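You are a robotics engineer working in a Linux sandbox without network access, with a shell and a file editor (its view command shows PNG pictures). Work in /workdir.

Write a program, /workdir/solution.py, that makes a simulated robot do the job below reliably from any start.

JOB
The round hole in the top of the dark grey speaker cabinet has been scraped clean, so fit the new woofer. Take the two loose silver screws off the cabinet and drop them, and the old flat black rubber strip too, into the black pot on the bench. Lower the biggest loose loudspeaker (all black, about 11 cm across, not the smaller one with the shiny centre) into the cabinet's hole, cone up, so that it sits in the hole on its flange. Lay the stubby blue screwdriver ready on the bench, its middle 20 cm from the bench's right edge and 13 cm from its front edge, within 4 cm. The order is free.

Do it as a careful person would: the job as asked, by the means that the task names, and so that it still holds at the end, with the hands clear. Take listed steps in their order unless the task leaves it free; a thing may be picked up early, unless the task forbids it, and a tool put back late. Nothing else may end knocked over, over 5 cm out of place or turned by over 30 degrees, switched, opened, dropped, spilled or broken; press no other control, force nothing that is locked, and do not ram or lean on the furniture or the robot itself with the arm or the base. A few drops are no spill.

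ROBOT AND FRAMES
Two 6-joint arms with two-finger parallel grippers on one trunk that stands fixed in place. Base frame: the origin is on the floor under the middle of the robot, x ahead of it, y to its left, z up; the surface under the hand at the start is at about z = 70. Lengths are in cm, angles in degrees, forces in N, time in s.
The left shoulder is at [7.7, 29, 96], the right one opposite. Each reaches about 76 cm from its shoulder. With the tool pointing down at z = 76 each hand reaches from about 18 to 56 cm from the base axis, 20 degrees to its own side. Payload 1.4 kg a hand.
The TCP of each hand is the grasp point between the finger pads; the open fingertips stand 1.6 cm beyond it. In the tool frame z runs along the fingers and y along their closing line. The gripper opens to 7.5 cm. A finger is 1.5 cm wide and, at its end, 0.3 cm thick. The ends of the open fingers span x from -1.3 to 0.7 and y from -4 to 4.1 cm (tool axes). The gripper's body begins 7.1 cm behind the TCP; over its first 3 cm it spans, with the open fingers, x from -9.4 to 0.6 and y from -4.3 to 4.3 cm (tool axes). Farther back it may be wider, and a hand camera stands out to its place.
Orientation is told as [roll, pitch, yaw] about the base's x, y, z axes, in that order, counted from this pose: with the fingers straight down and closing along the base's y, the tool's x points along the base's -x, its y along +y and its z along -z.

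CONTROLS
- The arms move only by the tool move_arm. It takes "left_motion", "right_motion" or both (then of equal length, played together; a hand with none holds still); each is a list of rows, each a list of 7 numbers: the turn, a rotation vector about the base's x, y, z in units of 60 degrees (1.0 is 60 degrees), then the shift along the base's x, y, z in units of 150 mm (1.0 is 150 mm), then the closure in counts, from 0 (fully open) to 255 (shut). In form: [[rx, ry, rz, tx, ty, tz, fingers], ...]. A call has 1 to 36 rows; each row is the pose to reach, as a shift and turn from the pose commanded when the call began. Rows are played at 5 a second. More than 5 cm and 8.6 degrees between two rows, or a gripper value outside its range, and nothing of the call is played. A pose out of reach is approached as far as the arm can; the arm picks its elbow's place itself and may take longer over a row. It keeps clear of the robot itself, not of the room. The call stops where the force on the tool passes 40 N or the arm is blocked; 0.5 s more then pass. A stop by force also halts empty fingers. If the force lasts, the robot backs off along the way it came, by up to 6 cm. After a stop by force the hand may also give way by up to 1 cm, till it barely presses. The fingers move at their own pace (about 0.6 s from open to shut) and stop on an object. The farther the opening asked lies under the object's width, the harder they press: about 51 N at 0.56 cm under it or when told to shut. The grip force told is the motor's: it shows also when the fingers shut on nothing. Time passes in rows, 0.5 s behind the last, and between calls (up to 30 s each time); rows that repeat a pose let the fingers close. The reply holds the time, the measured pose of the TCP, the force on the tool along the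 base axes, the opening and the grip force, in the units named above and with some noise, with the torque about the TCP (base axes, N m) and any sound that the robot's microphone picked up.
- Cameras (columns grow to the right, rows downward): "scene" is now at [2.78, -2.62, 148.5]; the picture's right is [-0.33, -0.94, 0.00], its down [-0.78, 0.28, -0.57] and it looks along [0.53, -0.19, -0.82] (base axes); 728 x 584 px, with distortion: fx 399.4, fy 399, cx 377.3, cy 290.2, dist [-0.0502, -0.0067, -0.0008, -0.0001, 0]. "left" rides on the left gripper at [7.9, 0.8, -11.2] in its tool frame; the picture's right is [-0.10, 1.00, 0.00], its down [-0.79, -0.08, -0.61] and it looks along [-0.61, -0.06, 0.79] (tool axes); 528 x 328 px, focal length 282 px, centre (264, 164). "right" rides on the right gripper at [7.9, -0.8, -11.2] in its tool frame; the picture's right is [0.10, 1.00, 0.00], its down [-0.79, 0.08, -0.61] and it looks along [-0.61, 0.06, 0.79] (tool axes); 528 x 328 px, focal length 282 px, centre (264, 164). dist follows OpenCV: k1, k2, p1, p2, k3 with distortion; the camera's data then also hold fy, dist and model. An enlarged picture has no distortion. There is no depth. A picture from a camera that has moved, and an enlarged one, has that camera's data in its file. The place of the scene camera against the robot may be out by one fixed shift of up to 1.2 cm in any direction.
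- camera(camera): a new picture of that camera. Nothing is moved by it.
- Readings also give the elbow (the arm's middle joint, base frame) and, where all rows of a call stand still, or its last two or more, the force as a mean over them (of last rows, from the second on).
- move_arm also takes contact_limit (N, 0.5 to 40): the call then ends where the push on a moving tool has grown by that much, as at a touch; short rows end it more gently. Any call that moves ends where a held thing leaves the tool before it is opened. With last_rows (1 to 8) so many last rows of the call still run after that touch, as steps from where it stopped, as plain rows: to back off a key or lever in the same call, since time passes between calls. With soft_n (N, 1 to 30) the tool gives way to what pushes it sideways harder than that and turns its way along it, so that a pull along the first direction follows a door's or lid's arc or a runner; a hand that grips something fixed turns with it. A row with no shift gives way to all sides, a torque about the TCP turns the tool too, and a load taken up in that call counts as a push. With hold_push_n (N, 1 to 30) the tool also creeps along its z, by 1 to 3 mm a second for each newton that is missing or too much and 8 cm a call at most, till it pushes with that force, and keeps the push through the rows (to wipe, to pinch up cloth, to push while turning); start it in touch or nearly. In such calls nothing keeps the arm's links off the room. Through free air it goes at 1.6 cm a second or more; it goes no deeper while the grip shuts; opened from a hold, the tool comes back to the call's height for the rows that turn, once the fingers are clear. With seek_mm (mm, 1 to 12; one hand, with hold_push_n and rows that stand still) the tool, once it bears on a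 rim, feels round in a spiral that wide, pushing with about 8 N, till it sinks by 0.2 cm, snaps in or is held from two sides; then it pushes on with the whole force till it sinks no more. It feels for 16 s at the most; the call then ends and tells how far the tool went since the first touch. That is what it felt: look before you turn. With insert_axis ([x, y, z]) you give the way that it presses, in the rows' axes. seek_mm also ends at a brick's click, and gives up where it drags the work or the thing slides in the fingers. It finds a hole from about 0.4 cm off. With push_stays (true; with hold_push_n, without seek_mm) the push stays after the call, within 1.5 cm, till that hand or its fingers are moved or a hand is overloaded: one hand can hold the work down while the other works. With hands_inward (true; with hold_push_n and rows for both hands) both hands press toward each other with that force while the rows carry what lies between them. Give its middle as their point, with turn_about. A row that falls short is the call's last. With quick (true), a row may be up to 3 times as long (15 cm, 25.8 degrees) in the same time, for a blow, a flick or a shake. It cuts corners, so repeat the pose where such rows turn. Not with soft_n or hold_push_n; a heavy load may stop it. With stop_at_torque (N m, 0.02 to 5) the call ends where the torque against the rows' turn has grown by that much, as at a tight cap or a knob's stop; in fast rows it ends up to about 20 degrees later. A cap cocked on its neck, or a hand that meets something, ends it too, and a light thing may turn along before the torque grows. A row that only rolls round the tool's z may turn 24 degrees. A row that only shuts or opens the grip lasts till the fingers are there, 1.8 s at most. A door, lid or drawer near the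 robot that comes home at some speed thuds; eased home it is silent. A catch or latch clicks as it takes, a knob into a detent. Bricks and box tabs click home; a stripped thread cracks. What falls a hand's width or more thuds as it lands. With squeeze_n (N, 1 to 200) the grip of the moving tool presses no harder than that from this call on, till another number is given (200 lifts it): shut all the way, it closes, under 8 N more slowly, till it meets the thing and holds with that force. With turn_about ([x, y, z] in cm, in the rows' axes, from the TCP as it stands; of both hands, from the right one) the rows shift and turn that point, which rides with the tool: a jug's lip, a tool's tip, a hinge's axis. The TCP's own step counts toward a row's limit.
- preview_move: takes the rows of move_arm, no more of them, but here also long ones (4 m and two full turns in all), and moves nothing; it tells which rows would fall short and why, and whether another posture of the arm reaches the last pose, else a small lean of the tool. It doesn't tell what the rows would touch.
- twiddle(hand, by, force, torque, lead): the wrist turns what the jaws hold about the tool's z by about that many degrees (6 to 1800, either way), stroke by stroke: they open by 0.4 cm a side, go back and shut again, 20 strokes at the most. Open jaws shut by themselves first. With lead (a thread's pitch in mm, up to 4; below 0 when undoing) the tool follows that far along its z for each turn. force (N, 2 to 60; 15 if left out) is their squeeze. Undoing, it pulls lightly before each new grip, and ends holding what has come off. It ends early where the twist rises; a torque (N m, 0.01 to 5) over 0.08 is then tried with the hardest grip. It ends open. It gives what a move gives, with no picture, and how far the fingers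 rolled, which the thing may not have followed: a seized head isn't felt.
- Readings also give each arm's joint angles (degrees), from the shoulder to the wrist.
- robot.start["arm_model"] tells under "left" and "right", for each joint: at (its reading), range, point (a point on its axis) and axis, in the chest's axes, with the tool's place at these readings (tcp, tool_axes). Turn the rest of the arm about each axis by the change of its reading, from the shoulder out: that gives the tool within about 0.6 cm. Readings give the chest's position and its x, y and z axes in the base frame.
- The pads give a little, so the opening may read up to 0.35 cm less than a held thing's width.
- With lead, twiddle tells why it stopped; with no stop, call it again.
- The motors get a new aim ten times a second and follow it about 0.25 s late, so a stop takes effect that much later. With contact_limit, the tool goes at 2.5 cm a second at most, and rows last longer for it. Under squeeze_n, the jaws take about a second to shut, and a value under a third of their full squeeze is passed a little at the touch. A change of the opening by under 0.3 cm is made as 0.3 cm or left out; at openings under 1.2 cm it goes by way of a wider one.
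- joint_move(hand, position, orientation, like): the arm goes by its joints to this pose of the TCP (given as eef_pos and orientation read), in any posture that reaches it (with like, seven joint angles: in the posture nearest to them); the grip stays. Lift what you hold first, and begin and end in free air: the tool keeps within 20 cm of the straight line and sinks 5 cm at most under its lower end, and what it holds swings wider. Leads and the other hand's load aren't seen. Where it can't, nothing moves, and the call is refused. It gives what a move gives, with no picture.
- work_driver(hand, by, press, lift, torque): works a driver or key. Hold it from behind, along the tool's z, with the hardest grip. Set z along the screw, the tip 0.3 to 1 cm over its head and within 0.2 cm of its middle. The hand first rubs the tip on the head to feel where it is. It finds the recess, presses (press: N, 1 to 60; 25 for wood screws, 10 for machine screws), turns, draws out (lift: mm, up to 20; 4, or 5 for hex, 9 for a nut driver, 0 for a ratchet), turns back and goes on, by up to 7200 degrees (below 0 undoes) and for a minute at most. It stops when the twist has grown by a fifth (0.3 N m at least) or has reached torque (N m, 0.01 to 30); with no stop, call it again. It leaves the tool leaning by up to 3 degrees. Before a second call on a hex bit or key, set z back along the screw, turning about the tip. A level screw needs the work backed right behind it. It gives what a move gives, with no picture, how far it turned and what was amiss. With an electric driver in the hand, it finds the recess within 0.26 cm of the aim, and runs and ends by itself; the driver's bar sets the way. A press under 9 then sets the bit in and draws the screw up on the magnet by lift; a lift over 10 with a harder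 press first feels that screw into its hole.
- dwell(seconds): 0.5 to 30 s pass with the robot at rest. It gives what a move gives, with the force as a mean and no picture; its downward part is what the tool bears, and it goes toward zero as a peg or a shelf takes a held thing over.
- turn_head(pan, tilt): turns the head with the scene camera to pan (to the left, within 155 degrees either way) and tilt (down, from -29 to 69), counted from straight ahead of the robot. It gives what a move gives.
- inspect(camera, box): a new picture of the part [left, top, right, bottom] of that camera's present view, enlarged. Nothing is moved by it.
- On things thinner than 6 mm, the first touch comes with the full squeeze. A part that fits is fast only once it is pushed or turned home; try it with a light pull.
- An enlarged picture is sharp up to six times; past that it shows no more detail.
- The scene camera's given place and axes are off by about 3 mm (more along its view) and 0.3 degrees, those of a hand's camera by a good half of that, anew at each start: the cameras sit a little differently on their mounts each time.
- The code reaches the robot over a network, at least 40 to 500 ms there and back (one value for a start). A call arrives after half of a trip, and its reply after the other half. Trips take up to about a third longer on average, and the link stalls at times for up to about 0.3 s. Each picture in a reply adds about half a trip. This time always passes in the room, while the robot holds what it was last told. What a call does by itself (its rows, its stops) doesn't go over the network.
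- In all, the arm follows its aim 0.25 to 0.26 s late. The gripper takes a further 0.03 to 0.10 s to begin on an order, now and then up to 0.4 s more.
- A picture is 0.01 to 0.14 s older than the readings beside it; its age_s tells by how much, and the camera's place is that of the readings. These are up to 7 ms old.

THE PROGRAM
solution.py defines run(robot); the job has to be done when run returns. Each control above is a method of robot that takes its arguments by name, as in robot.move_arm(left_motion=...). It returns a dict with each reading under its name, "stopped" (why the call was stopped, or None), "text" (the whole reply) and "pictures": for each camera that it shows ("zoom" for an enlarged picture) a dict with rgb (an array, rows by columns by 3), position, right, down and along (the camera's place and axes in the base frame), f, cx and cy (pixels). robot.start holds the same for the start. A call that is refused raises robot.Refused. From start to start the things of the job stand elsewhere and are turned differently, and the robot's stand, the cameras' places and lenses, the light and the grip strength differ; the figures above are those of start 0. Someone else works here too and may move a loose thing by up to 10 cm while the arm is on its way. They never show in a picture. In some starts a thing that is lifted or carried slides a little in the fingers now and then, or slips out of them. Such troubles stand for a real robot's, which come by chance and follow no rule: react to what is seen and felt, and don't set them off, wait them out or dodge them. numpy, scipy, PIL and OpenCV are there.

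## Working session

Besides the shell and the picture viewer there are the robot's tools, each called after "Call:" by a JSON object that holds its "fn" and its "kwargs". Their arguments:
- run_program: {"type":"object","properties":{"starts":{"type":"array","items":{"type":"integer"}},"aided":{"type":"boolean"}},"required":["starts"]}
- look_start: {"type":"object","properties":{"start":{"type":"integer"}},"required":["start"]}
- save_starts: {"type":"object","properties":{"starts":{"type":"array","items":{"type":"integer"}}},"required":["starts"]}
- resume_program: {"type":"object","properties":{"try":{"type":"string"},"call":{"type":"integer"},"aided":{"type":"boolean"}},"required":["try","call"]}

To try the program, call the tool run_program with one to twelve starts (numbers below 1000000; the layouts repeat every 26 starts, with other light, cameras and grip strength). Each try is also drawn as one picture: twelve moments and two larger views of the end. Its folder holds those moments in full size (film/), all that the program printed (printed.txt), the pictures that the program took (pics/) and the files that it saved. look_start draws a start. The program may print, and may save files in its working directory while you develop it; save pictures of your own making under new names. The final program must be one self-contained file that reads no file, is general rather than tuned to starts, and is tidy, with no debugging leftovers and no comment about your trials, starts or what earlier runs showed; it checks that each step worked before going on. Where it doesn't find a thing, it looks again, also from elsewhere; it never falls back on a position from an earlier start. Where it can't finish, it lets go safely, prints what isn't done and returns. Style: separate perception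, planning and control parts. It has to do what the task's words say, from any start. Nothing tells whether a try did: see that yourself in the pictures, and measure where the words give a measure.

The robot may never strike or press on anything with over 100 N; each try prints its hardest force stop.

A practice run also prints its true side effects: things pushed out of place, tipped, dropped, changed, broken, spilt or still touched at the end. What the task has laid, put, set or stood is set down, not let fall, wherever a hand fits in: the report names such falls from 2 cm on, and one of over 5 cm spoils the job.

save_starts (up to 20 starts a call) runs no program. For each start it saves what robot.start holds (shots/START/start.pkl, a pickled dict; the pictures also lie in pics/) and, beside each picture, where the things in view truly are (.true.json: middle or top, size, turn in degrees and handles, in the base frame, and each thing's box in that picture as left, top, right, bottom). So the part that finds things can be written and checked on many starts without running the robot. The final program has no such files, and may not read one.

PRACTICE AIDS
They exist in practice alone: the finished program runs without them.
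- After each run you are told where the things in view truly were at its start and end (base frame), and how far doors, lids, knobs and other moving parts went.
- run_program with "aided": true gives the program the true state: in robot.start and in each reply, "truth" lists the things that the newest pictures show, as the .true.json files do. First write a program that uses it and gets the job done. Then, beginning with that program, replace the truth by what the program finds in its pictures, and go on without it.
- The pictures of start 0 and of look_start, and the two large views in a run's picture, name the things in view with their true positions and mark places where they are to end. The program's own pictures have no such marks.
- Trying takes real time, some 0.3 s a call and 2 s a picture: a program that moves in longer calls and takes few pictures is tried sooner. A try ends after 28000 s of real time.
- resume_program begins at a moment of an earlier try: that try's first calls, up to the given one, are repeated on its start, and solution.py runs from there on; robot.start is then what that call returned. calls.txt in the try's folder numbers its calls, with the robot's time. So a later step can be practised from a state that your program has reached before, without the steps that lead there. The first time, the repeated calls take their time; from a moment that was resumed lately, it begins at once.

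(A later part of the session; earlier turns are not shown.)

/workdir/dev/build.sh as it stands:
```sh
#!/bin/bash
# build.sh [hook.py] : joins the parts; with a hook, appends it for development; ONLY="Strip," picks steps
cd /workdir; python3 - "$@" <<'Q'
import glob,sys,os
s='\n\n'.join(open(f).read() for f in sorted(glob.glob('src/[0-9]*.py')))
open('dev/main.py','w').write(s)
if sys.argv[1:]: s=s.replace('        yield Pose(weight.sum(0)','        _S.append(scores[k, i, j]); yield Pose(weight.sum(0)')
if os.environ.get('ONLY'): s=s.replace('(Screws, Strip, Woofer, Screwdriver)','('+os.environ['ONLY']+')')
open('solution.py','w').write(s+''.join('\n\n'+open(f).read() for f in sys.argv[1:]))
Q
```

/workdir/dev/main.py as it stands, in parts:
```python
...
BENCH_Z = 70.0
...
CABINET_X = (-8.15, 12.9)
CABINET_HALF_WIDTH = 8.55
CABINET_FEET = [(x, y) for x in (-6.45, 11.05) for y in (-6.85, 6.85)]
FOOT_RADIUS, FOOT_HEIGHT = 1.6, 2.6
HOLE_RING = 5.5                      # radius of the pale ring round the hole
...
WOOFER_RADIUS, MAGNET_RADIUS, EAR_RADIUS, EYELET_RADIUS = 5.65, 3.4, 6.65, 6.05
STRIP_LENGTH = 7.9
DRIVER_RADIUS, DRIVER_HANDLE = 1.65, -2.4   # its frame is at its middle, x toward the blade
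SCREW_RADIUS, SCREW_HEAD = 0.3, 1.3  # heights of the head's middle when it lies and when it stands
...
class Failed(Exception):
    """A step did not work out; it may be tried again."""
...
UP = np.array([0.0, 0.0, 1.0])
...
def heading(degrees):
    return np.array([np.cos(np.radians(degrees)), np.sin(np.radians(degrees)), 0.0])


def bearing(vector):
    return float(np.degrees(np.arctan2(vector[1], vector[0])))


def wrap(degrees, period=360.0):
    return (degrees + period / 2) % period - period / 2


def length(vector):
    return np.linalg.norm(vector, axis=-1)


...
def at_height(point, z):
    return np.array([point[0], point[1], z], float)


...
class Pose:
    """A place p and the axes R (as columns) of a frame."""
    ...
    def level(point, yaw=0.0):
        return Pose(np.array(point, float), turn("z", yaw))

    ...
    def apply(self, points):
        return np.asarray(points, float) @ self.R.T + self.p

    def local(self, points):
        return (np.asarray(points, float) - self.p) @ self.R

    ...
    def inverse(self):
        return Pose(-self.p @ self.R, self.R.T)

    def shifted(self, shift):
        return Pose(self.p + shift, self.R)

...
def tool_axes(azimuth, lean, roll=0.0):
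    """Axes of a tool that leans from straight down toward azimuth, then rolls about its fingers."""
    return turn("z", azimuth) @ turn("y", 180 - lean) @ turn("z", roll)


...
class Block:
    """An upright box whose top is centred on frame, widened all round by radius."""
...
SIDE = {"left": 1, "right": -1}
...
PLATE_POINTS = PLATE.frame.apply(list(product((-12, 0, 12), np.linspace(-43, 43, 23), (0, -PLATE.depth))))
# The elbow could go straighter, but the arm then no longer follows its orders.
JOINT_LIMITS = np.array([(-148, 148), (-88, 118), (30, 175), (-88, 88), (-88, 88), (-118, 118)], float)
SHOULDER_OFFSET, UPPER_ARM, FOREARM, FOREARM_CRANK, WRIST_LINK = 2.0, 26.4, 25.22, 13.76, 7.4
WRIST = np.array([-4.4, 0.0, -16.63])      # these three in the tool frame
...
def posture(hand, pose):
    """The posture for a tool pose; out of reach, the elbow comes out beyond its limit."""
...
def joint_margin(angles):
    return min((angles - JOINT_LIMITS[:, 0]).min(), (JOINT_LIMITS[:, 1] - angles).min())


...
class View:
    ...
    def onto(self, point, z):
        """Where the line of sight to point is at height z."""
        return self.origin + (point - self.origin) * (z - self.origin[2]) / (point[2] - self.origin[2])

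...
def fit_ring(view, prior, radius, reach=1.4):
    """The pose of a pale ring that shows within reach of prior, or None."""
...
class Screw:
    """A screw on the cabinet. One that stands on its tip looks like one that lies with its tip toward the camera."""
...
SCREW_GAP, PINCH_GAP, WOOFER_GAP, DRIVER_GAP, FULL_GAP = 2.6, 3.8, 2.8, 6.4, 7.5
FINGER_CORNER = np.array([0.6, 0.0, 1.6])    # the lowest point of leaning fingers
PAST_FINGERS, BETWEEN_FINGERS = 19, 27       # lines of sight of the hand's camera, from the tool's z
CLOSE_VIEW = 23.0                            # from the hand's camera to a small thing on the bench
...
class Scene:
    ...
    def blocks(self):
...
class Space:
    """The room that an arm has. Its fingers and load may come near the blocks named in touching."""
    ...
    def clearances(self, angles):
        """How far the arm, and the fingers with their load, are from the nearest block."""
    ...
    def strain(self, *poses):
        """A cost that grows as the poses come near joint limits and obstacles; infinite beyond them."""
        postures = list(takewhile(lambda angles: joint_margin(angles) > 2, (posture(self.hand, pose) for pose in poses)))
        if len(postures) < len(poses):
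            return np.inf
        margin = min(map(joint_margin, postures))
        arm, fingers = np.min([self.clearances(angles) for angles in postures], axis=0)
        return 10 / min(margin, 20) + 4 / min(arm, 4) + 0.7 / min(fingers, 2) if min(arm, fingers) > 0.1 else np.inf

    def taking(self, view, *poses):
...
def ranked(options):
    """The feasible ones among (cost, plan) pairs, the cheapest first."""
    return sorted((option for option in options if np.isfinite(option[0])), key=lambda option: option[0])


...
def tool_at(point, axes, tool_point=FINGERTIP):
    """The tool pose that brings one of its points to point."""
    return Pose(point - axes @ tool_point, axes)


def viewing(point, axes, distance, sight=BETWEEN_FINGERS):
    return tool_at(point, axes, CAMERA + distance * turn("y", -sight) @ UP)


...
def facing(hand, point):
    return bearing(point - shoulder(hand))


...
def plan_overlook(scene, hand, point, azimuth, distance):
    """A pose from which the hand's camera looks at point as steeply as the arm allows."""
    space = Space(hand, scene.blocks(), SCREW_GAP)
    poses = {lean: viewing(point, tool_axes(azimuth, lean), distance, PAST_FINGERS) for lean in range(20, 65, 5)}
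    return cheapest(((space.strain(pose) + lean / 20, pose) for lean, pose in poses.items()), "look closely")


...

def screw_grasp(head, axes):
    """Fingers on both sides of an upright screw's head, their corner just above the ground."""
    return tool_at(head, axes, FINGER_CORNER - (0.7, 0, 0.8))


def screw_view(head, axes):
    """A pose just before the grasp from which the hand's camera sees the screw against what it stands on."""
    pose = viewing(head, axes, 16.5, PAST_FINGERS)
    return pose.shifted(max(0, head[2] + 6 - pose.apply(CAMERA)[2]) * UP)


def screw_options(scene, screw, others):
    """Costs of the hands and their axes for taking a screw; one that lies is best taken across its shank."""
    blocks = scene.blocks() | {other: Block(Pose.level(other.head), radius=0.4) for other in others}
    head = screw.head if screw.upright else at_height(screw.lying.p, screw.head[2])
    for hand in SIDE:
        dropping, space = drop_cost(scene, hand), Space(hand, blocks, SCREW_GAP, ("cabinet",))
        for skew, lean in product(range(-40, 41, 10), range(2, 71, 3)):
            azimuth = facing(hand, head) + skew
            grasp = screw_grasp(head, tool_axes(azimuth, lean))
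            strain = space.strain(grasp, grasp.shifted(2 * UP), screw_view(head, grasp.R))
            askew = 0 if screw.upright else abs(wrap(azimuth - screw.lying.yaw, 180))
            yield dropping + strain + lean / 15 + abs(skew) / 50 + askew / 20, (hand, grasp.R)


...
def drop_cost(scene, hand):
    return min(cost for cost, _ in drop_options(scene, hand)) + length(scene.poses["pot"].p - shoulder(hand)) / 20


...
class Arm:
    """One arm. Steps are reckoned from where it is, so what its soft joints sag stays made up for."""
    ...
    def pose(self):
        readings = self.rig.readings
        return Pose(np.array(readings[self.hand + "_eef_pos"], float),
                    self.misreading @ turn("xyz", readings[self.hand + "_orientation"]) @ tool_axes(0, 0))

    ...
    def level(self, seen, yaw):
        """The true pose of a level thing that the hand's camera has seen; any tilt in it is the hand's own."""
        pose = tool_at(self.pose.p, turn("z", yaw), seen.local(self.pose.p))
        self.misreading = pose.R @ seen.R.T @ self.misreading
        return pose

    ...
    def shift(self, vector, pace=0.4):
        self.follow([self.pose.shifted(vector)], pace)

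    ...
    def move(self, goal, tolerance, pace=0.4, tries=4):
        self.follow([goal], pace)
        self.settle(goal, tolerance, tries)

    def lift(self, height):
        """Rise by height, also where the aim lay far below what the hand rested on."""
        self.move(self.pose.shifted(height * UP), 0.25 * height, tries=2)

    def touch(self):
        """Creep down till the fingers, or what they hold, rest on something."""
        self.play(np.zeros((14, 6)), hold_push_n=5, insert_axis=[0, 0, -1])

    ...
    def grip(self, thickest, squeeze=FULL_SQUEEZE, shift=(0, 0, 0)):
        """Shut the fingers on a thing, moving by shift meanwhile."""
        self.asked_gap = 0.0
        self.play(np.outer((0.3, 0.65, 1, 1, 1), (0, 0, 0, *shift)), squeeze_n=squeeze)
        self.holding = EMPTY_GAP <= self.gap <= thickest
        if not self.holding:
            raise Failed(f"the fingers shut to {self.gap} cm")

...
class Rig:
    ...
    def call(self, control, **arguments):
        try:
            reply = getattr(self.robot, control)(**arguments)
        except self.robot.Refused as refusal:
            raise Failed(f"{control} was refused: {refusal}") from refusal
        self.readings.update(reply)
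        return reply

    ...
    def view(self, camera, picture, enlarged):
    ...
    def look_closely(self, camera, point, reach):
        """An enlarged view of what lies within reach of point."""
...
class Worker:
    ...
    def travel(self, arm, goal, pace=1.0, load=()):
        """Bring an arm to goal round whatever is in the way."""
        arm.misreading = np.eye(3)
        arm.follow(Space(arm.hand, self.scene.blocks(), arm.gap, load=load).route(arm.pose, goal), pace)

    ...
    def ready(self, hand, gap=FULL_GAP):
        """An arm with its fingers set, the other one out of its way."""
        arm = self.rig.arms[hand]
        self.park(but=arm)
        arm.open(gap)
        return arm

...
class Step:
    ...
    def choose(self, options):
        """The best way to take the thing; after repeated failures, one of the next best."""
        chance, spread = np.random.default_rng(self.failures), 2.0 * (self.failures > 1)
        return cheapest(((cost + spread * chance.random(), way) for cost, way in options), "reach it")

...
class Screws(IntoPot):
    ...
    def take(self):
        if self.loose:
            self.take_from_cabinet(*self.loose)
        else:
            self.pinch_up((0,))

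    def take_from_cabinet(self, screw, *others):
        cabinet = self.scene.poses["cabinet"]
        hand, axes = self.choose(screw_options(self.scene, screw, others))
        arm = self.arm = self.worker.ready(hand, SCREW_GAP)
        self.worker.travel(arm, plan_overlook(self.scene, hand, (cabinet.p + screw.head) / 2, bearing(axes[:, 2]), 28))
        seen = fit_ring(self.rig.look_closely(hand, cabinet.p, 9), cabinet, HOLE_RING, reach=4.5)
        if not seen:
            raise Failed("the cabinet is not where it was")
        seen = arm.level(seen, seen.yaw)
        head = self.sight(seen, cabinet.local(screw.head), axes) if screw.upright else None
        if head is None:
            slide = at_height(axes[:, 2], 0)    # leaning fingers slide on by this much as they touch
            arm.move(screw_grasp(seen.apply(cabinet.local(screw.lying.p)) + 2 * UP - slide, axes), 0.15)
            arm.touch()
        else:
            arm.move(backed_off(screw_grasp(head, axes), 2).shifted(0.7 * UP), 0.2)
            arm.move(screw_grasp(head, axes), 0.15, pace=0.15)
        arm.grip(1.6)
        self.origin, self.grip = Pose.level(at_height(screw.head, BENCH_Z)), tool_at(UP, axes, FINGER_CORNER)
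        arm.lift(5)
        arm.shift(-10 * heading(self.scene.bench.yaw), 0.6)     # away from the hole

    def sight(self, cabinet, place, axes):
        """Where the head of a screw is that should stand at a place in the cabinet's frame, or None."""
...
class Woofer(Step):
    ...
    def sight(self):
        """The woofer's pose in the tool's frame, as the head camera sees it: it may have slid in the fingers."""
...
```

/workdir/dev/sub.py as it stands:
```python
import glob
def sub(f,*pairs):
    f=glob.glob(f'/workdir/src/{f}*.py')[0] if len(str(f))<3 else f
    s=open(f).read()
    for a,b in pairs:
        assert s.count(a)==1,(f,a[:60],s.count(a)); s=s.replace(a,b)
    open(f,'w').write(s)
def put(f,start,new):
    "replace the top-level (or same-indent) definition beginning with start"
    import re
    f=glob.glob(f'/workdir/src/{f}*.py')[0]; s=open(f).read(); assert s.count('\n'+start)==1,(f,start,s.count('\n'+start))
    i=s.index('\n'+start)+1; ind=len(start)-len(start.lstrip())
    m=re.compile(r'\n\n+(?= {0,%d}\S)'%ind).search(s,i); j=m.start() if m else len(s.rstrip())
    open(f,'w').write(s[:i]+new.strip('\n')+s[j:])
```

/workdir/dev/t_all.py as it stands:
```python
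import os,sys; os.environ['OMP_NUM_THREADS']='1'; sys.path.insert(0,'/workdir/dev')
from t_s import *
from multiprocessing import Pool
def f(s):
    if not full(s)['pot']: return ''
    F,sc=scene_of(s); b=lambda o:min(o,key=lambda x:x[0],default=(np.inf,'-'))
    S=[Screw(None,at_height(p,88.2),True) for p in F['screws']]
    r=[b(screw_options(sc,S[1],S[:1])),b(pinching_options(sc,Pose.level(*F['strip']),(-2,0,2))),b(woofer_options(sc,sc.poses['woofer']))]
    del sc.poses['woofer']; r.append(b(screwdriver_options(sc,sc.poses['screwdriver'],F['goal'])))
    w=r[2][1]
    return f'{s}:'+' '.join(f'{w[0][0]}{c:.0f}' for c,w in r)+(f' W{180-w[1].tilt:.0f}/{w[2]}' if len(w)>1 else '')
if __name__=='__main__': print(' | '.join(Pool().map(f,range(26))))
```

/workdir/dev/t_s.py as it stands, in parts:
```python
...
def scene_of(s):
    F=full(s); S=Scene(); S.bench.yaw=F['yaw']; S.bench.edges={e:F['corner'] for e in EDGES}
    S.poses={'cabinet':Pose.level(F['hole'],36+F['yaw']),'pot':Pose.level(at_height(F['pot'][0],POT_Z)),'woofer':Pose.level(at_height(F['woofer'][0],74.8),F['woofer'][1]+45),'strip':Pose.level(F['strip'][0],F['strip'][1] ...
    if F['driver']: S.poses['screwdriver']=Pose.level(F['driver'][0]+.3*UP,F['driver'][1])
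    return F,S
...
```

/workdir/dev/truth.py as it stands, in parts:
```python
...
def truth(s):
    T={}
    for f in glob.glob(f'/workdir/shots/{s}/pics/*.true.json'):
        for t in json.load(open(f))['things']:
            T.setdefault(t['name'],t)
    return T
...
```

View /tmp/m.png

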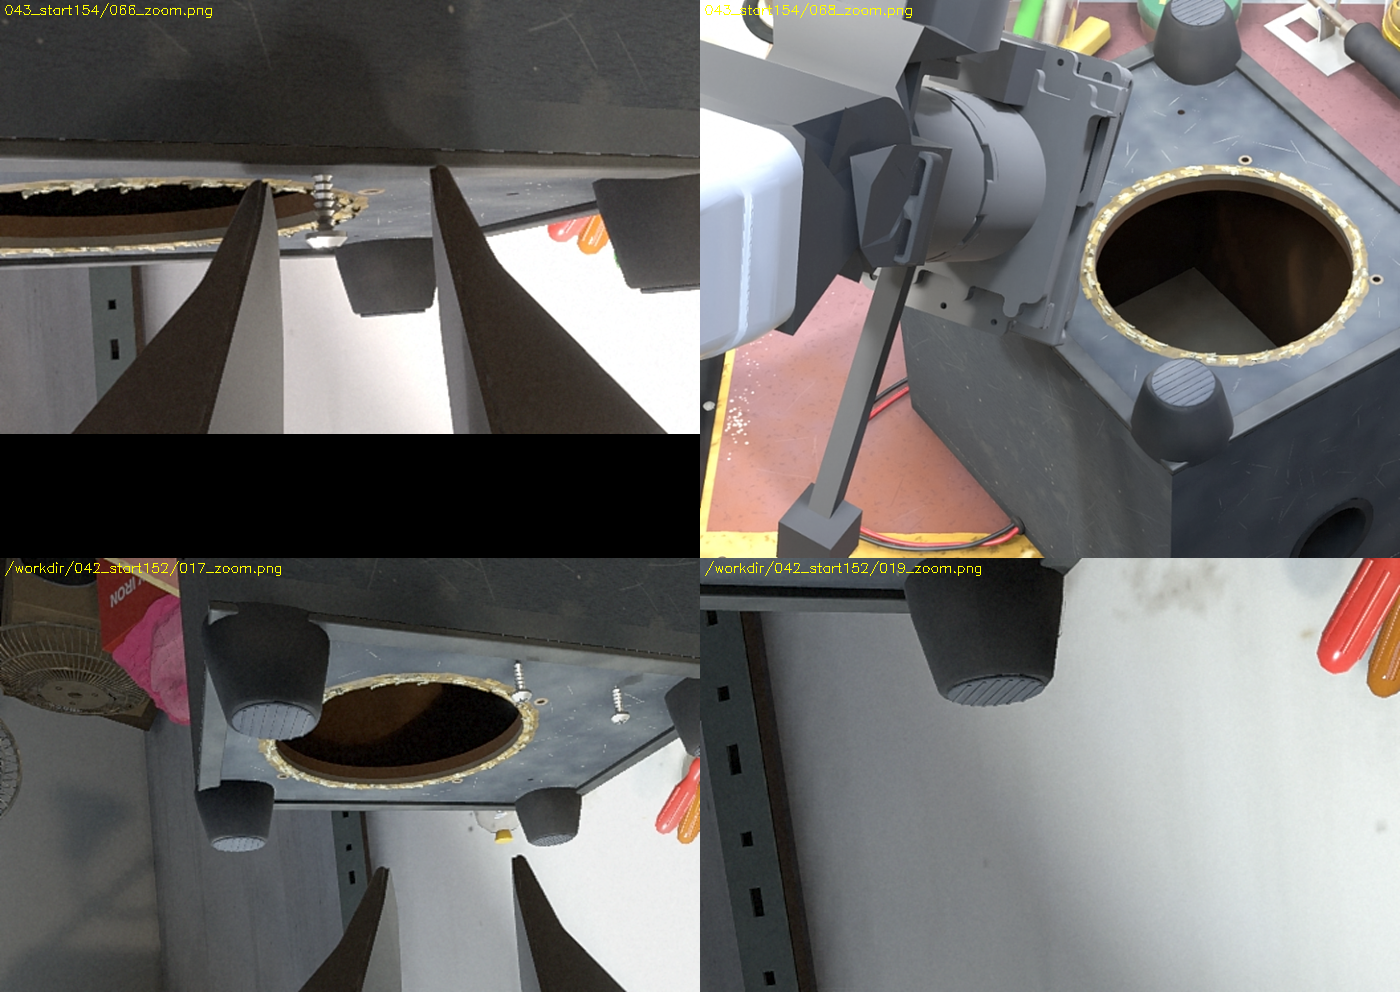

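```bash
cd /workdir && cat > /tmp/d.py <<'E'
import sys; sys.path.insert(0,'/workdir/dev')
from t_s import *
for s in (22,24):
  F,sc=scene_of(s) if s!=22 else scene_of(12)
  H=[at_height(p,88.2) for p in F['screws']]
  for i in (1,0):
    out=[]
    for hand in SIDE:
      sp=Space(hand,sc.blocks()|({'o':Block(Pose.level(H[0]),radius=.4)} if i else {}),SCREW_GAP,('cabinet',))
      for skew,lean in product(range(-180,180,10),range(-75,80,5)):
        g=screw_grasp(H[i],tool_axes(facing(hand,H[i])+skew,lean)); q=posture(hand,g)
        if joint_margin(q)>2:
            c=sp.clearances(q)
            if c.min()>0.1: out.append((lean,q[2],hand,skew,q,c))
    print('layout',s,'screw',i)
    for L in sorted({o[0] for o in out}):
        o=max((o for o in out if o[0]==L),key=lambda o:min(o[1],60)+3*min(o[5][0],3)+5*min(o[5][1],1)); print('  ',L,o[2],o[3],o[4],o[5])
E
python3 /tmp/d.py
```

```text
layout 22 screw 1
   60 left 0 [-24.7  69.2  36.9  13.9   0.    0. ] [4.7 0.8]
   65 left 0 [-24.7  64.3  50.5   0.2   0.    0. ] [4.2 0.9]
   70 left 0 [-24.7  62.1  59.3 -11.4   0.    0. ] [3.4 0.9]
   75 left 0 [-24.7  61.3  65.5 -21.8   0.    0. ] [2.2 0.8]
layout 22 screw 0
   50 right 0 [25.1 60.8 46.2 23.  -0.   0. ] [2.6 2.5]
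   55 right 0 [25.1 55.9 59.  10.2  0.   0. ] [2.3 2. ]
   60 left 0 [-27.8  57.3  60.    2.7   0.    0. ] [3.7 3. ]
   65 left -20 [-22.9  58.   62.2  -3.  -22.5  11.1] [5.1 4.6]
   70 left -30 [-20.2  60.4  61.3  -7.  -35.1  14.8] [3.  4.9]
   75 left -10 [-24.9  54.8  78.4 -27.8 -12.5   3.4] [4.3 4. ]
layout 24 screw 1
   55 left 0 [-21.   66.5  38.6  19.9   0.    0. ] [4.9 0.8]
   60 left 0 [-21.   61.1  52.8   6.1   0.    0. ] [4.6 0.8]
   65 left -10 [-18.5  59.1  60.6  -4.1 -11.3   5.4] [4.3 0.9]
   70 left -10 [-18.3  57.7  67.8 -15.  -11.9   4.4] [3.  0.9]
   75 left 0 [-21.   56.7  74.7 -26.4   0.    0. ] [2.4 0.6]
layout 24 screw 0
   50 left 0 [-24.   58.6  50.5  21.    0.    0. ] [3.7 2.9]
   55 left -10 [-21.8  54.9  60.6  10.1  -9.9   7. ] [4.5 3.6]
   60 left -20 [-19.3  54.1  65.4   2.9 -21.2  13. ] [5.7 4.4]
   65 left -30 [-16.6  55.8  65.6  -1.  -33.4  17.9] [4.5 4.8]
   70 left -30 [-16.   54.9  72.  -12.1 -35.4  15. ] [3.4 4.9]
   75 left -20 [-18.   52.1  83.3 -28.8 -25.1   7.2] [3.5 4.4]
```

```bash
cd /workdir && sed -n '/^class Screw/,/^def sight_screw/p' src/2_perception.py; grep -n "^@dataclass" -A1 src/2_perception.py | tail -2; python3 - <<'E'
import sys; sys.path.insert(0,'dev')
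from truth import *
print(truth(2)['old screw']); print(truth(2)['subwoofer cabinet'])
E
```

```text
class Screw:
    """A screw on the cabinet. One that stands on its tip looks like one that lies with its tip toward the camera."""
    lying: Pose         # its middle if it lies, with x along it
    head: np.ndarray    # its head if it stands
    upright: bool


def screws_on_cabinet(view, cabinet, pattern):
    """The screws on the cabinet's top panel that show as the pattern; best first."""
    middle = cabinet @ Pose.level((np.mean(CABINET_X), 0, SCREW_RADIUS))
    feet = [view.onto(cabinet.apply((*foot, z)), middle.p[2]) for foot in CABINET_FEET for z in (0, 1, FOOT_HEIGHT)]

    def bare_panel(points):
        x, y, _ = np.moveaxis(cabinet.local(points), -1, 0)
        return ((CABINET_X[0] + 1 < x) & (x < CABINET_X[1] - 1) & (abs(y) < CABINET_HALF_WIDTH - 1)
                & (np.hypot(x, y) > HOLE_RING + 0.5) & (np.hypot(abs(x) - PILOT_HOLES, abs(y) - PILOT_HOLES) > 0.45)
                & np.all([length(points - foot) > FOOT_RADIUS + 0.1 for foot in feet], axis=0))

    def silvery(plan, _):
        light, cool, _ = np.moveaxis(plan - np.nanmedian(plan, axis=(0, 1)), -1, 0)
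        pale = cv2.blur(light, (5, 5)) > 0.35
        glinting = (cv2.blur(abs(light), (7, 7)) > 0.2) & (ndimage.maximum_filter(light, 13) > 0.3)
        return (pale if pattern is SHINING_SCREW else glinting) & (ndimage.minimum_filter(cool, 5) > -0.4)

    return [Screw(pose @ Pose.level((0.35, 0, 0)), view.onto(pose.p, cabinet.p[2] + SCREW_HEAD),
                  upright=abs(wrap(pose.yaw - bearing(view.origin - pose.p))) < 12)
            for pose in match(view, pattern, middle, 10.5, silvery, bare_panel)]


def sight_screw(view, head, reach):
403:@dataclass(frozen=True, eq=False)
404-class Screw:Traceback (most recent call last):
  File "<stdin>", line 3, in <module>
KeyError: 'old screw'
```

```bash
cd /workdir && python3 - <<'E'
import sys; sys.path.insert(0,'dev')
from sub import *
sub(1,("CABINET_FEET =","LIP_WIDTH = 0.9                      # of the raised edge round the panel\nCABINET_FEET ="),("STRIP_LENGTH = 7.9\n",""))
sub(2,('''    """A screw on the cabinet. One that stands on its tip looks like one that lies with its tip toward the camera."""
''','''    """A screw, in the cabinet's frame. Standing on its tip, it looks as if it lay with its tip toward the camera."""
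'''),
('''    return [Screw(pose @ Pose.level((0.35, 0, 0)), view.onto(pose.p, cabinet.p[2] + SCREW_HEAD),
''','''    return [Screw(lying=cabinet.inverse() @ pose @ Pose.level((0.3, 0, 0)),
                  head=cabinet.local(view.onto(pose.p, cabinet.p[2] + SCREW_HEAD)),
'''))
put(3,'def screw_grasp(','''
def screw_grasp(point, axes, depth):
    """Fingers on both sides of a point, their corner so deep below it and their edges equally far from it."""
    slope = length(axes[:2, 2]) / -axes[2, 2]
    beyond = (depth * slope - min(depth / slope, FINGER_WIDTH)) / 2
    return tool_at(point + beyond * heading(bearing(axes[:, 2])) - depth * UP, axes, FINGER_CORNER)
''')
put(3,'def screw_options(','''
def lip_blocks(cabinet):
    middle = cabinet @ Pose.level((np.mean(CABINET_X), 0, 0))
    half_size = np.array([np.ptp(CABINET_X) / 2, CABINET_HALF_WIDTH]) - LIP_WIDTH / 2
    return {("lip", side): Block(middle @ Pose.level((*half_size * side, 0)), half_size * np.equal(side, 0), LIP_WIDTH / 2)
            for side in ((1, 0), (-1, 0), (0, 1), (0, -1))}


def screw_options(scene, cabinet, screws, hands):
    """Costs of the hands and their axes for taking the first screw; one that lies is best taken across its shank."""
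    screw, *others = screws
    blocks = replace(scene, poses=scene.poses | {"cabinet": cabinet}).blocks() | lip_blocks(cabinet)
    blocks |= {other: Block(Pose.level(cabinet.apply(other.head)), radius=0.4) for other in others}
    point = cabinet.apply(screw.head if screw.upright else screw.lying.p + (SCREW_HEAD - HEAD_DEPTH) * UP)
    for hand in hands:
        dropping, space = drop_cost(scene, hand), Space(hand, blocks, SCREW_GAP, ("cabinet",))
        for skew, lean in product(range(-40, 41, 8), range(2, 75, 3)):
            azimuth = facing(hand, point) + skew
            grasp = screw_grasp(point, tool_axes(azimuth, lean), HEAD_DEPTH if screw.upright else SCREW_RADIUS)
            strain = space.strain(grasp, grasp.shifted(2 * UP), screw_view(point, grasp.R))
            askew = 0 if screw.upright else abs(wrap(azimuth - cabinet.yaw - screw.lying.yaw, 180))
            yield dropping + strain + lean / 25 + abs(skew) / 50 + askew / 20, (hand, grasp.R)
''')
sub(3,('''FINGER_CORNER = np.array([0.6, 0.0, 1.6])    # the lowest point of leaning fingers
''','''FINGER_WIDTH = 1.5
FINGER_CORNER = np.array([0.6, 0.0, 1.6])    # the lowest point of leaning fingers
HEAD_DEPTH = 0.85                            # how far that goes below the head of an upright screw
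'''),
('''        return 10 / min(margin, 20) + 4 / min(arm, 4) + 0.7 / min(fingers, 2) if min(arm, fingers) > 0.1 else np.inf
''','''        if min(arm, fingers) < 0.1:
            return np.inf
        stretch = max(0, STEADY_ELBOW - min(angles[2] for angles in postures))
        return 10 / min(margin, 20) + (stretch / 10) ** 2 + 4 / min(arm, 4) + 0.7 / min(fingers, 2)
'''))
sub(1,("SHOULDER_OFFSET, UPPER_ARM, FOREARM, FOREARM_CRANK, WRIST_LINK = ","STEADY_ELBOW = 60\nSHOULDER_OFFSET, UPPER_ARM, FOREARM, FOREARM_CRANK, WRIST_LINK = "),
 ("# The elbow could go straighter, but the arm then no longer follows its orders.","# The straighter the elbow, the worse the arm follows its orders; so it stays well short of its true limit."))
put(6,'    def take_from_cabinet(','''
    def take_from_cabinet(self):
        cabinet, screw = self.scene.poses["cabinet"], self.loose[0]
        hand, axes = self.choose(screw_options(self.scene, cabinet, self.loose, SIDE))
        arm = self.arm = self.worker.ready(hand, SCREW_GAP)
        self.worker.travel(arm, plan_overlook(self.scene, hand, cabinet.apply(screw.head / 2), bearing(axes[:, 2]), 28))
        seen = fit_ring(self.rig.look_closely(hand, cabinet.p, 9), cabinet, HOLE_RING, reach=4.5)
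        if not seen:
            raise Failed("the cabinet is not where it was")
        cabinet = arm.level(seen, seen.yaw)
        _, axes = self.choose(screw_options(self.scene, cabinet, self.loose, [hand]))
        head = self.sight(cabinet, screw.head, axes) if screw.upright else None
        if head is None:
            slide = 0.8 * at_height(axes[:, 2], 0)      # leaning fingers slide on by this much as they touch
            arm.move(screw_grasp(cabinet.apply(screw.lying.p), axes, SCREW_RADIUS).shifted(1.3 * UP - slide), 0.2)
            arm.touch()
        else:
            arm.move(screw_grasp(head, axes, HEAD_DEPTH).shifted(2 * UP), 0.2)
            arm.move(screw_grasp(head, axes, HEAD_DEPTH), 0.25, pace=0.15, tries=2)
        arm.grip(1.6)
        self.origin, self.grip = Pose.level(at_height(arm.pose.p, BENCH_Z)), tool_at(UP, axes, FINGER_CORNER)
        arm.lift(5)
        arm.shift(-10 * heading(self.scene.bench.yaw), 0.6)     # away from the hole
''')
sub(6,("self.take_from_cabinet(*self.loose)","self.take_from_cabinet()"))
sub('/workdir/dev/t_all.py',("S=[Screw(None,at_height(p,88.2),True) for p in F['screws']]","C=sc.poses['cabinet']; S=[Screw(None,C.local(at_height(p,88.2)),True) for p in F['screws']]"),("screw_options(sc,S[1],S[:1])","screw_options(sc,C,S[::-1],SIDE)"))
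E
grep -n STRIP_LENGTH src/*; bash dev/build.sh dev/hook.py
cat > dev/t_sc.py <<'E'
import sys; sys.path.insert(0,'/workdir/dev')
from t_s import *
done=set()
for s in range(22):
    F,S=scene_of(s); C=S.poses['cabinet']
    if tuple(F['hole'].round()) in done: continue
    done.add(tuple(F['hole'].round()))
    sc=[Screw(None,C.local(at_height(p,88.2)),True) for p in F['screws']]; out=[]
    for L in ([sc[1],sc[0]],[sc[0]],sc,[sc[1]]):
        c,(h,a)=ranked(screw_options(S,C,L,SIDE))[0]; g=screw_grasp(C.apply(L[0].head),a,HEAD_DEPTH); q=posture(h,g)
        out.append(f'{c:.1f} {h[0]} az{bearing(a[:,2]):.0f}/{np.degrees(np.arccos(-a[2,2])):.0f} el{q[2]:.0f} {Space(h,S.blocks()|lip_blocks(C),2.6,("cabinet",)).clearances(q)}')
    print(s,F['hole'][:2],*out,sep=' | ')
E
python3 dev/t_sc.py
```

```text
0 | [63.8 -8.7] | 9.1 l az-27/59 el65 [5.  0.8] | 9.3 l az-54/53 el61 [6.9 0.8] | 9.3 l az-54/53 el61 [6.9 0.8] | 9.1 l az-27/59 el65 [5.  0.8]
1 | [58.8 -8.7] | 8.2 l az-29/47 el64 [6.3 0.8] | 8.9 l az-48/53 el84 [6.3 0.7] | 8.9 l az-48/53 el84 [6.3 0.7] | 8.2 l az-29/47 el64 [6.3 0.8]
2 | [ 42.5 -47.7] | 8.6 r az-16/17 el76 [5.8 0.4] | 8.3 r az-16/8 el79 [7.3 0.4] | 8.3 r az-16/8 el79 [7.3 0.4] | 8.6 r az-16/17 el76 [5.8 0.4]
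3 | [63.8 -3.7] | 8.7 l az-23/53 el64 [5.5 0.8] | 9.2 l az-50/50 el67 [6.5 0.6] | 9.2 l az-50/50 el67 [6.5 0.6] | 8.7 l az-23/53 el64 [5.5 0.8]
4 | [68.8 -3.7] | 9.2 l az-21/65 el61 [4.1 0.8] | 9.5 l az-40/62 el70 [5.1 0.7] | 9.5 l az-40/62 el70 [5.1 0.7] | 9.2 l az-21/65 el61 [4.1 0.8]
6 | [68.8  1.3] | 8.9 l az-17/59 el60 [4.6 0.8] | 9.4 l az-44/59 el70 [5.6 0.7] | 9.4 l az-44/59 el70 [5.6 0.7] | 8.9 l az-17/59 el60 [4.6 0.8]
10 | [68.8 -8.7] | 10.1 l az-25/71 el57 [2.9 0.7] | 9.5 l az-36/62 el61 [4.5 0.6] | 9.5 l az-36/62 el61 [4.5 0.6] | 10.1 l az-25/71 el57 [2.9 0.7]
```

```bash
cd /workdir && python3 - <<'E'
import sys; sys.path.insert(0,'dev')
from sub import *
put(3,'def screw_view(','''
def screw_view(head, axes):
    """A pose close to the grasp from which the hand's camera sees the screw against what it stands on."""
    lean = np.degrees(np.arccos(-axes[2, 2]))
    return viewing(head, tool_axes(bearing(axes[:, 2]), min(lean, 54)), 18, PAST_FINGERS)
''')
E
cat > dev/x6.py <<'E'
_g=Arm.grip
def _grip(self,*a,**k):
    self.rig.call('inspect',camera=self.hand,box=[190,85,340,178]); _g(self,*a,**k)
Arm.grip=_grip
E
ONLY="Screws," bash dev/build.sh dev/hook.py dev/x6.py; python3 dev/t_sc.py | cut -d'|' -f1-4
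```

```text
0 | [63.8 -8.7] | 9.1 l az-27/59 el65 [5.  0.8] | 9.3 l az-54/53 el61 [6.9 0.8] 
1 | [58.8 -8.7] | 8.2 l az-29/47 el64 [6.3 0.8] | 8.9 l az-48/53 el84 [6.3 0.7] 
2 | [ 42.5 -47.7] | 8.6 r az-16/17 el76 [5.8 0.4] | 8.4 r az-16/11 el84 [6.8 0.4] 
3 | [63.8 -3.7] | 8.7 l az-23/53 el64 [5.5 0.8] | 9.2 l az-50/50 el67 [6.5 0.6] 
4 | [68.8 -3.7] | 10.4 l az-21/62 el56 [4.5 0.8] | 9.5 l az-40/62 el70 [5.1 0.7] 
6 | [68.8  1.3] | 8.9 l az-17/59 el60 [4.6 0.8] | 9.4 l az-44/59 el70 [5.6 0.7] Traceback (most recent call last):
  File "/workdir/dev/t_sc.py", line 10, in <module>
    c,(h,a)=ranked(screw_options(S,C,L,SIDE))[0]; g=screw_grasp(C.apply(L[0].head),a,HEAD_DEPTH); q=posture(h,g)
            ~~~~~~~~~~~~~~~~~~~~~~~~~~~~~~~~~^^^
IndexError: list index out of range
```

Call:
{"fn": "run_program", "kwargs": {"starts": [152,154,156,157,158,160,166,168], "aided": true}}

```text
start 152: the program ran to its end; ended at 532 s after 263 calls; force stops 0; side effects: none; picture: runs/044_start152/film.png
truly, at the start (base frame, cm): black rubber strip middle [38.1, 24.4, 70.1], turned -167.0 degrees; new four-inch woofer middle [32.0, -8.0, 72.4], turned -152.0 degrees; round woofer hole top [68.8, -8.7, 82.3], turned -54.0 degrees; stubby screwdriver middle [47.1, -17.6, 71.6], turned 162.0 degrees; low black pot middle [53.3, 22.3, 74.3], turned -138.0 degrees; iron socket switch middle [27.2, -10.0, 61.1], turned to -12.0 degrees (shut -12.0, open 12.0); pink repair ticket middle [59.0, -3.8, 70.1], its own corners [[60.1, -0.2, 70.0], [55.3, -3.8, 70.0], [57.9, -7.4, 70.0], [62.7, -3.9, 70.0]], 100% lying open; right bench drawer middle [42.5, 18.0, 59.7], slid to 0.0 (shut 0.0, open 28.0)
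truly, at the end (base frame, cm): black rubber strip middle [38.1, 24.4, 70.1], turned -167.0 degrees; old screw middle [50.0, 24.3, 71.1], turned 155.0 degrees; new four-inch woofer middle [32.0, -8.0, 72.4], turned -152.0 degrees; round woofer hole top [68.8, -8.7, 82.3], turned -54.0 degrees; stubby screwdriver middle [47.1, -17.6, 71.6], turned 162.0 degrees; repair bench top top [61.5, 34.8, 70.0], turned -90.0 degrees
truly, parts that move: iron socket switch turns from -12 (shut) to 12 (open) degrees: -12 at the start, -12 to -12 on the way, -12 at the end; right bench drawer slides from 0 (shut) to 280 (open) mm: 0 at the start, 0 to 0 on the way, 0 at the end; radio volume knob turns from 0 (shut) to 270 (open) degrees: 0 at the start, 0 to 0 on the way, 0 at the end; radio tuning knob turns from 0 (shut) to 270 (open) degrees: 0 at the start, 0 to 0 on the way, 0 at the end; radio tone knob turns from 0 (shut) to 270 (open) degrees: 0 at the start, 0 to 0 on the way, 0 at the end
screw: no way to reach it
screw: the cabinet is not where it was
screw: the cabinet is not where it was
screw: the fingers shut to 0.0 cm
screw: the fingers shut to 0.0 cm
screw: the fingers shut to 0.0 cm
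screw: the fingers shut to 0.0 cm
screw: the fingers shut to 0.0 cm
screw: the fingers shut to 0.0 cm
screw: the fingers shut to 0.0 cm

start 154: the program ran to its end; ended at 117 s after 68 calls; force stops 0; side effects: none; picture: runs/044_start154/film.png
truly, at the start (base frame, cm): black rubber strip middle [42.7, 17.8, 70.1], turned 160.0 degrees; new four-inch woofer middle [31.9, 4.8, 72.4], turned -167.0 degrees; stubby screwdriver middle [47.2, -14.9, 71.6], turned -82.0 degrees; low black pot middle [51.8, 29.0, 74.3], turned 171.0 degrees; iron socket switch middle [27.2, -5.0, 61.1], turned to -12.0 degrees (shut -12.0, open 12.0); right bench drawer middle [42.5, 23.0, 59.7], slid to 0.0 (shut 0.0, open 28.0)
truly, at the end (base frame, cm): black rubber strip middle [42.7, 17.8, 70.1], turned 160.0 degrees; old screw middle [52.4, 29.6, 70.6], turned 56.0 degrees; new four-inch woofer middle [31.9, 4.8, 72.4], turned -167.0 degrees; round woofer hole top [68.8, -3.7, 82.3], turned -54.0 degrees; stubby screwdriver middle [47.2, -14.9, 71.6], turned -82.0 degrees; repair bench top top [61.5, 39.8, 70.0], turned -90.0 degrees
truly, parts that move: iron socket switch turns from -12 (shut) to 12 (open) degrees: -12 at the start, -12 to -12 on the way, -12 at the end; right bench drawer slides from 0 (shut) to 280 (open) mm: 0 at the start, 0 to 0 on the way, 0 at the end; lighter key slides from 0 (shut) to 4 (open) mm: -0 at the start, -0 to -0 on the way, -0 at the end; radio volume knob turns from 0 (shut) to 270 (open) degrees: 0 at the start, 0 to 0 on the way, 0 at the end; radio tuning knob turns from 0 (shut) to 270 (open) degrees: 0 at the start, 0 to 0 on the way, 0 at the end; radio tone knob turns from 0 (shut) to 270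 (open) degrees: 0 at the start, 0 to 0 on the way, 0 at the end

start 156: the program ran to its end; ended at 128 s after 74 calls; force stops 0; side effects: none; picture: runs/044_start156/film.png
truly, at the start (base frame, cm): black rubber strip middle [35.0, 5.2, 70.1], turned -161.0 degrees; new four-inch woofer middle [30.4, -7.2, 72.4], turned 78.0 degrees; round woofer hole top [63.8, -8.7, 82.3], turned -54.0 degrees; stubby screwdriver middle [41.0, -18.2, 71.6], turned -98.0 degrees; repair bench top top [56.5, 34.8, 70.0], turned -90.0 degrees; low black pot middle [50.0, 16.3, 74.3], turned 85.0 degrees; pink repair ticket middle [54.0, -3.8, 70.1], its own corners [[55.1, -0.2, 70.0], [50.3, -3.8, 70.0], [52.9, -7.4, 70.0], [57.7, -3.9, 70.0]], 100% lying open; terminal tag middle [61.4, 21.8, 75.1], turned -40.0 degrees; iron socket switch middle [22.2, -10.0, 61.1], turned to -12.0 degrees (shut -12.0, open 12.0); subwoofer cabinet middle [65.7, -7.3, 80.8], turned -54.0 degrees; amplifier board middle [60.6, 29.7, 76.6], turned -90.0 degrees; right bench drawer middle [37.5, 18.0, 59.7], slid to 0.0 (shut 0.0, open 28.0); three-inch woofer middle [64.9, 24.4, 76.7], turned -78.0 degrees; radio volume knob middle [59.1, 41.0, 80.6], turned to 0.0 degrees (shut 0.0, open 270.0)
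truly, at the end (base frame, cm): black rubber strip middle [35.0, 5.2, 70.1], turned -161.0 degrees; old screw middle [52.1, 14.8, 71.1], turned 171.0 degrees; new four-inch woofer middle [30.4, -7.2, 72.4], turned 78.0 degrees; round woofer hole top [63.8, -8.7, 82.3], turned -54.0 degrees; stubby screwdriver middle [41.0, -18.2, 71.6], turned -98.0 degrees; repair bench top top [56.5, 34.8, 70.0], turned -90.0 degrees
truly, parts that move: iron socket switch turns from -12 (shut) to 12 (open) degrees: -12 at the start, -12 to -12 on the way, -12 at the end; right bench drawer slides from 0 (shut) to 280 (open) mm: 0 at the start, 0 to 0 on the way, 0 at the end; radio volume knob turns from 0 (shut) to 270 (open) degrees: 0 at the start, 0 to 0 on the way, 0 at the end

start 157: the program ran to its end; ended at 172 s after 91 calls; force stops 0; side effects: none; picture: runs/044_start157/film.png
truly, at the start (base frame, cm): black rubber strip middle [33.1, 24.3, 70.1], turned -108.0 degrees; black pot top [42.9, 26.1, 70.4], turned -30.0 degrees; new four-inch woofer middle [22.8, -3.0, 72.4], turned 20.0 degrees; stubby screwdriver middle [35.6, -20.9, 71.6], turned -45.0 degrees; repair bench top top [51.5, 34.8, 70.0], turned -90.0 degrees; low black pot middle [42.9, 26.1, 74.3], turned -30.0 degrees; terminal tag middle [56.4, 21.8, 75.1], turned -40.0 degrees; pink repair ticket middle [49.0, -3.8, 70.1], its own corners [[50.1, -0.2, 70.0], [45.3, -3.8, 70.0], [47.9, -7.4, 70.0], [52.7, -3.9, 70.0]], 100% lying open; amplifier board middle [55.6, 29.7, 76.6], turned -90.0 degrees; three-inch woofer middle [59.9, 24.4, 76.7], turned -78.0 degrees; subwoofer cabinet middle [60.7, -7.3, 80.8], turned -54.0 degrees; radio volume knob middle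 [54.1, 41.0, 80.6], turned to 0.0 degrees (shut 0.0, open 270.0); radio tuning knob middle [54.1, 43.3, 80.6], turned to 0.0 degrees (shut 0.0, open 270.0); square speaker box middle [60.5, 25.3, 72.6], turned -90.0 degrees; radio tone knob middle [54.1, 45.6, 80.6], turned to 0.0 degrees (shut 0.0, open 270.0); black speaker wire middle [60.9, 5.8, 72.4]
truly, at the end (base frame, cm): black rubber strip middle [33.1, 24.3, 70.1], turned -108.0 degrees; old screw middle [45.4, 26.7, 70.6], turned -92.0 degrees; old screw middle [39.6, 25.0, 70.6], turned -83.0 degrees; new four-inch woofer middle [22.8, -3.0, 72.4], turned 20.0 degrees; round woofer hole top [58.8, -8.7, 82.3], turned -54.0 degrees; stubby screwdriver middle [35.6, -20.9, 71.6], turned -45.0 degrees; repair bench top top [51.5, 34.8, 70.0], turned -90.0 degrees
truly, parts that move: radio volume knob turns from 0 (shut) to 270 (open) degrees: 0 at the start, 0 to 0 on the way, 0 at the end; radio tuning knob turns from 0 (shut) to 270 (open) degrees: 0 at the start, 0 to 0 on the way, 0 at the end; radio tone knob turns from 0 (shut) to 270 (open) degrees: 0 at the start, 0 to 0 on the way, 0 at the end; lighter key slides from 0 (shut) to 4 (open) mm: -0 at the start, -0 to -0 on the way, -0 at the end
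screw: the fingers shut to 0.0 cm

start 158: the program ran to its end; ended at 109 s after 63 calls; force stops 0; side effects: none; picture: runs/044_start158/film.png
truly, at the start (base frame, cm): black rubber strip middle [31.9, -1.7, 70.1], turned 88.0 degrees; black pot top [52.3, -16.1, 70.4], turned 13.0 degrees; new four-inch woofer middle [27.7, -22.8, 72.4], turned 159.0 degrees; round woofer hole top [42.5, -47.7, 82.3], turned -99.0 degrees; stubby screwdriver middle [19.1, -38.5, 71.6], turned -93.0 degrees; repair bench top top [68.1, -11.8, 70.0], turned -135.0 degrees; subwoofer cabinet middle [44.8, -48.1, 80.8], turned -99.0 degrees; pink repair ticket middle [39.0, -37.3, 70.1], its own corners [[42.3, -35.6, 70.0], [36.4, -34.6, 70.0], [35.7, -39.1, 70.0], [41.6, -40.0, 70.0]], 100% lying open; red speaker wire middle [54.0, -39.2, 72.3]; black speaker wire middle [54.2, -38.9, 72.4]; low black pot middle [52.3, -16.1, 74.3], turned 13.0 degrees; black flat screwdriver middle [39.4, -64.3, 72.9], turned -128.0 degrees; terminal tag middle [62.3, -24.5, 75.1], turned -85.0 degrees; short cream wire middle [64.3, -28.9, 75.1], turned -135.0 degrees; three-inch woofer middle [66.7, -25.1, 76.7], turned -123.0 degrees
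truly, at the end (base frame, cm): black rubber strip middle [31.9, -1.7, 70.1], turned 88.0 degrees; black pot top [52.3, -16.1, 70.4], turned 13.0 degrees; new four-inch woofer middle [27.7, -22.8, 72.4], turned 159.0 degrees; round woofer hole top [42.5, -47.7, 82.3], turned -99.0 degrees; stubby screwdriver middle [19.1, -38.5, 71.6], turned -93.0 degrees; repair bench top top [68.1, -11.8, 70.0], turned -135.0 degrees; subwoofer cabinet middle [44.8, -48.1, 80.8], turned -99.0 degrees; black flat screwdriver middle [39.4, -64.3, 72.9], turned -128.0 degrees; pink repair ticket middle [39.0, -37.3, 70.1], its own corners [[42.3, -35.6, 70.0], [36.4, -34.6, 70.0], [35.7, -39.1, 70.0], [41.6, -40.0, 70.0]], 100% lying open
truly, parts that move: radio volume knob turns from 0 (shut) to 270 (open) degrees: 0 at the start, 0 to 0 on the way, 0 at the end; right bench drawer slides from 0 (shut) to 280 (open) mm: 0 at the start, 0 to 0 on the way, 0 at the end; radio tuning knob turns from 0 (shut) to 270 (open) degrees: 0 at the start, 0 to 0 on the way, 0 at the end

start 160: the program ran to its end; ended at 133 s after 71 calls; force stops 0; side effects: none; picture: runs/044_start160/film.png
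truly, at the start (base frame, cm): black rubber strip middle [28.3, 14.1, 70.1], turned 75.0 degrees; new four-inch woofer middle [41.4, -0.1, 72.4], turned 154.0 degrees; round woofer hole top [68.8, -3.7, 82.3], turned -54.0 degrees; stubby screwdriver middle [45.9, -14.3, 71.6], turned -91.0 degrees; repair bench top top [61.5, 39.8, 70.0], turned -90.0 degrees; low black pot middle [47.5, 15.9, 74.3], turned 123.0 degrees; iron socket switch middle [27.2, -5.0, 61.1], turned to -12.0 degrees (shut -12.0, open 12.0); right bench drawer middle [42.5, 23.0, 59.7], slid to 0.0 (shut 0.0, open 28.0); pink repair ticket middle [59.0, 1.2, 70.1], its own corners [[60.1, 4.8, 70.0], [55.3, 1.3, 70.0], [57.9, -2.4, 70.0], [62.7, 1.1, 70.0]], 100% lying open
truly, at the end (base frame, cm): black rubber strip middle [28.3, 14.1, 70.1], turned 75.0 degrees; black pot top [47.5, 15.9, 70.4], turned 123.0 degrees; old screw middle [46.6, 13.8, 70.6], turned -61.0 degrees; new four-inch woofer middle [41.4, -0.1, 72.4], turned 154.0 degrees; round woofer hole top [68.8, -3.7, 82.3], turned -54.0 degrees; stubby screwdriver middle [45.9, -14.3, 71.6], turned -91.0 degrees; repair bench top top [61.5, 39.8, 70.0], turned -90.0 degrees
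truly, parts that move: iron socket switch turns from -12 (shut) to 12 (open) degrees: -12 at the start, -12 to -12 on the way, -12 at the end; right bench drawer slides from 0 (shut) to 280 (open) mm: 0 at the start, 0 to 0 on the way, 0 at the end; lighter key slides from 0 (shut) to 4 (open) mm: -0 at the start, -0 to -0 on the way, -0 at the end

start 166: the program ran to its end; ended at 549 s after 274 calls; force stops 0; side effects: none; picture: runs/044_start166/film.png
truly, at the start (base frame, cm): black rubber strip middle [41.8, 10.2, 70.1], turned -11.0 degrees; new four-inch woofer middle [43.6, -3.3, 72.4], turned 57.0 degrees; stubby screwdriver middle [47.8, -19.7, 71.6], turned 109.0 degrees; low black pot middle [50.4, 23.3, 74.3], turned 105.0 degrees; iron socket switch middle [27.2, -10.0, 61.1], turned to -12.0 degrees (shut -12.0, open 12.0); right bench drawer middle [42.5, 18.0, 59.7], slid to 0.0 (shut 0.0, open 28.0)
truly, at the end (base frame, cm): black rubber strip middle [41.8, 10.2, 70.1], turned -11.0 degrees; old screw middle [70.7, 0.2, 87.6], turned -90.0 degrees; old screw middle [66.2, -1.8, 87.6], turned -90.0 degrees; new four-inch woofer middle [43.6, -3.3, 72.4], turned 57.0 degrees; round woofer hole top [68.8, -8.7, 82.3], turned -54.0 degrees; stubby screwdriver middle [47.8, -19.7, 71.6], turned 109.0 degrees; repair bench top top [61.5, 34.8, 70.0], turned -90.0 degrees
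truly, parts that move: iron socket switch turns from -12 (shut) to 12 (open) degrees: -12 at the start, -12 to -12 on the way, -12 at the end; right bench drawer slides from 0 (shut) to 280 (open) mm: 0 at the start, 0 to 0 on the way, 0 at the end
screw: no way to reach it
screw: no way to reach it
screw: no way to reach it
screw: no way to reach it
screw: no way to reach it
screw: no way to reach it
screw: no way to reach it
screw: no way to reach it
screw: no way to reach it
screw: no way to reach it
screw: no way to reach it
screw: no way to reach it
screw: no way to reach it
screw: no way to reach it
screw: no way to reach it
screw: no way to reach it
screw: no way to reach it
screw: no way to reach it
screw: no way to reach it
screw: no way to reach it
screw: no way to reach it
Not done: both screws in the pot

start 168: the program ran to its end; ended at 95 s after 147 calls; force stops 0; side effects: none; picture: runs/044_start168/film.png
truly, at the start (base frame, cm): black rubber strip middle [33.9, 19.9, 70.1], turned 128.0 degrees; new four-inch woofer middle [45.3, 0.0, 72.4], turned 92.0 degrees; round woofer hole top [68.8, -8.7, 82.3], turned -54.0 degrees; stubby screwdriver middle [46.7, -21.1, 71.6], turned -169.0 degrees; repair bench top top [61.5, 34.8, 70.0], turned -90.0 degrees; low black pot middle [51.0, 19.1, 74.3], turned 17.0 degrees; iron socket switch middle [27.2, -10.0, 61.1], turned to -12.0 degrees (shut -12.0, open 12.0); pink repair ticket middle [59.0, -3.8, 70.1], its own corners [[60.1, -0.2, 70.0], [55.3, -3.8, 70.0], [57.9, -7.4, 70.0], [62.7, -3.9, 70.0]], 100% lying open
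truly, at the end (base frame, cm): black rubber strip middle [33.9, 19.9, 70.1], turned 128.0 degrees; old screw middle [70.7, 0.2, 87.6], turned -90.0 degrees; old screw middle [66.2, -1.8, 87.6], turned -90.0 degrees; new four-inch woofer middle [45.3, 0.0, 72.4], turned 92.0 degrees; round woofer hole top [68.8, -8.7, 82.3], turned -54.0 degrees; stubby screwdriver middle [46.7, -21.1, 71.6], turned -169.0 degrees; repair bench top top [61.5, 34.8, 70.0], turned -90.0 degrees
truly, parts that move: iron socket switch turns from -12 (shut) to 12 (open) degrees: -12 at the start, -12 to -12 on the way, -12 at the end
screw: no way to reach it
screw: no way to reach it
screw: no way to reach it
screw: no way to reach it
screw: no way to reach it
screw: no way to reach it
screw: no way to reach it
screw: no way to reach it
screw: no way to reach it
screw: no way to reach it
screw: no way to reach it
screw: no way to reach it
screw: no way to reach it
screw: no way to reach it
screw: no way to reach it
screw: no way to reach it
screw: no way to reach it
screw: no way to reach it
screw: no way to reach it
screw: no way to reach it
screw: no way to reach it
Not done: both screws in the pot
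```

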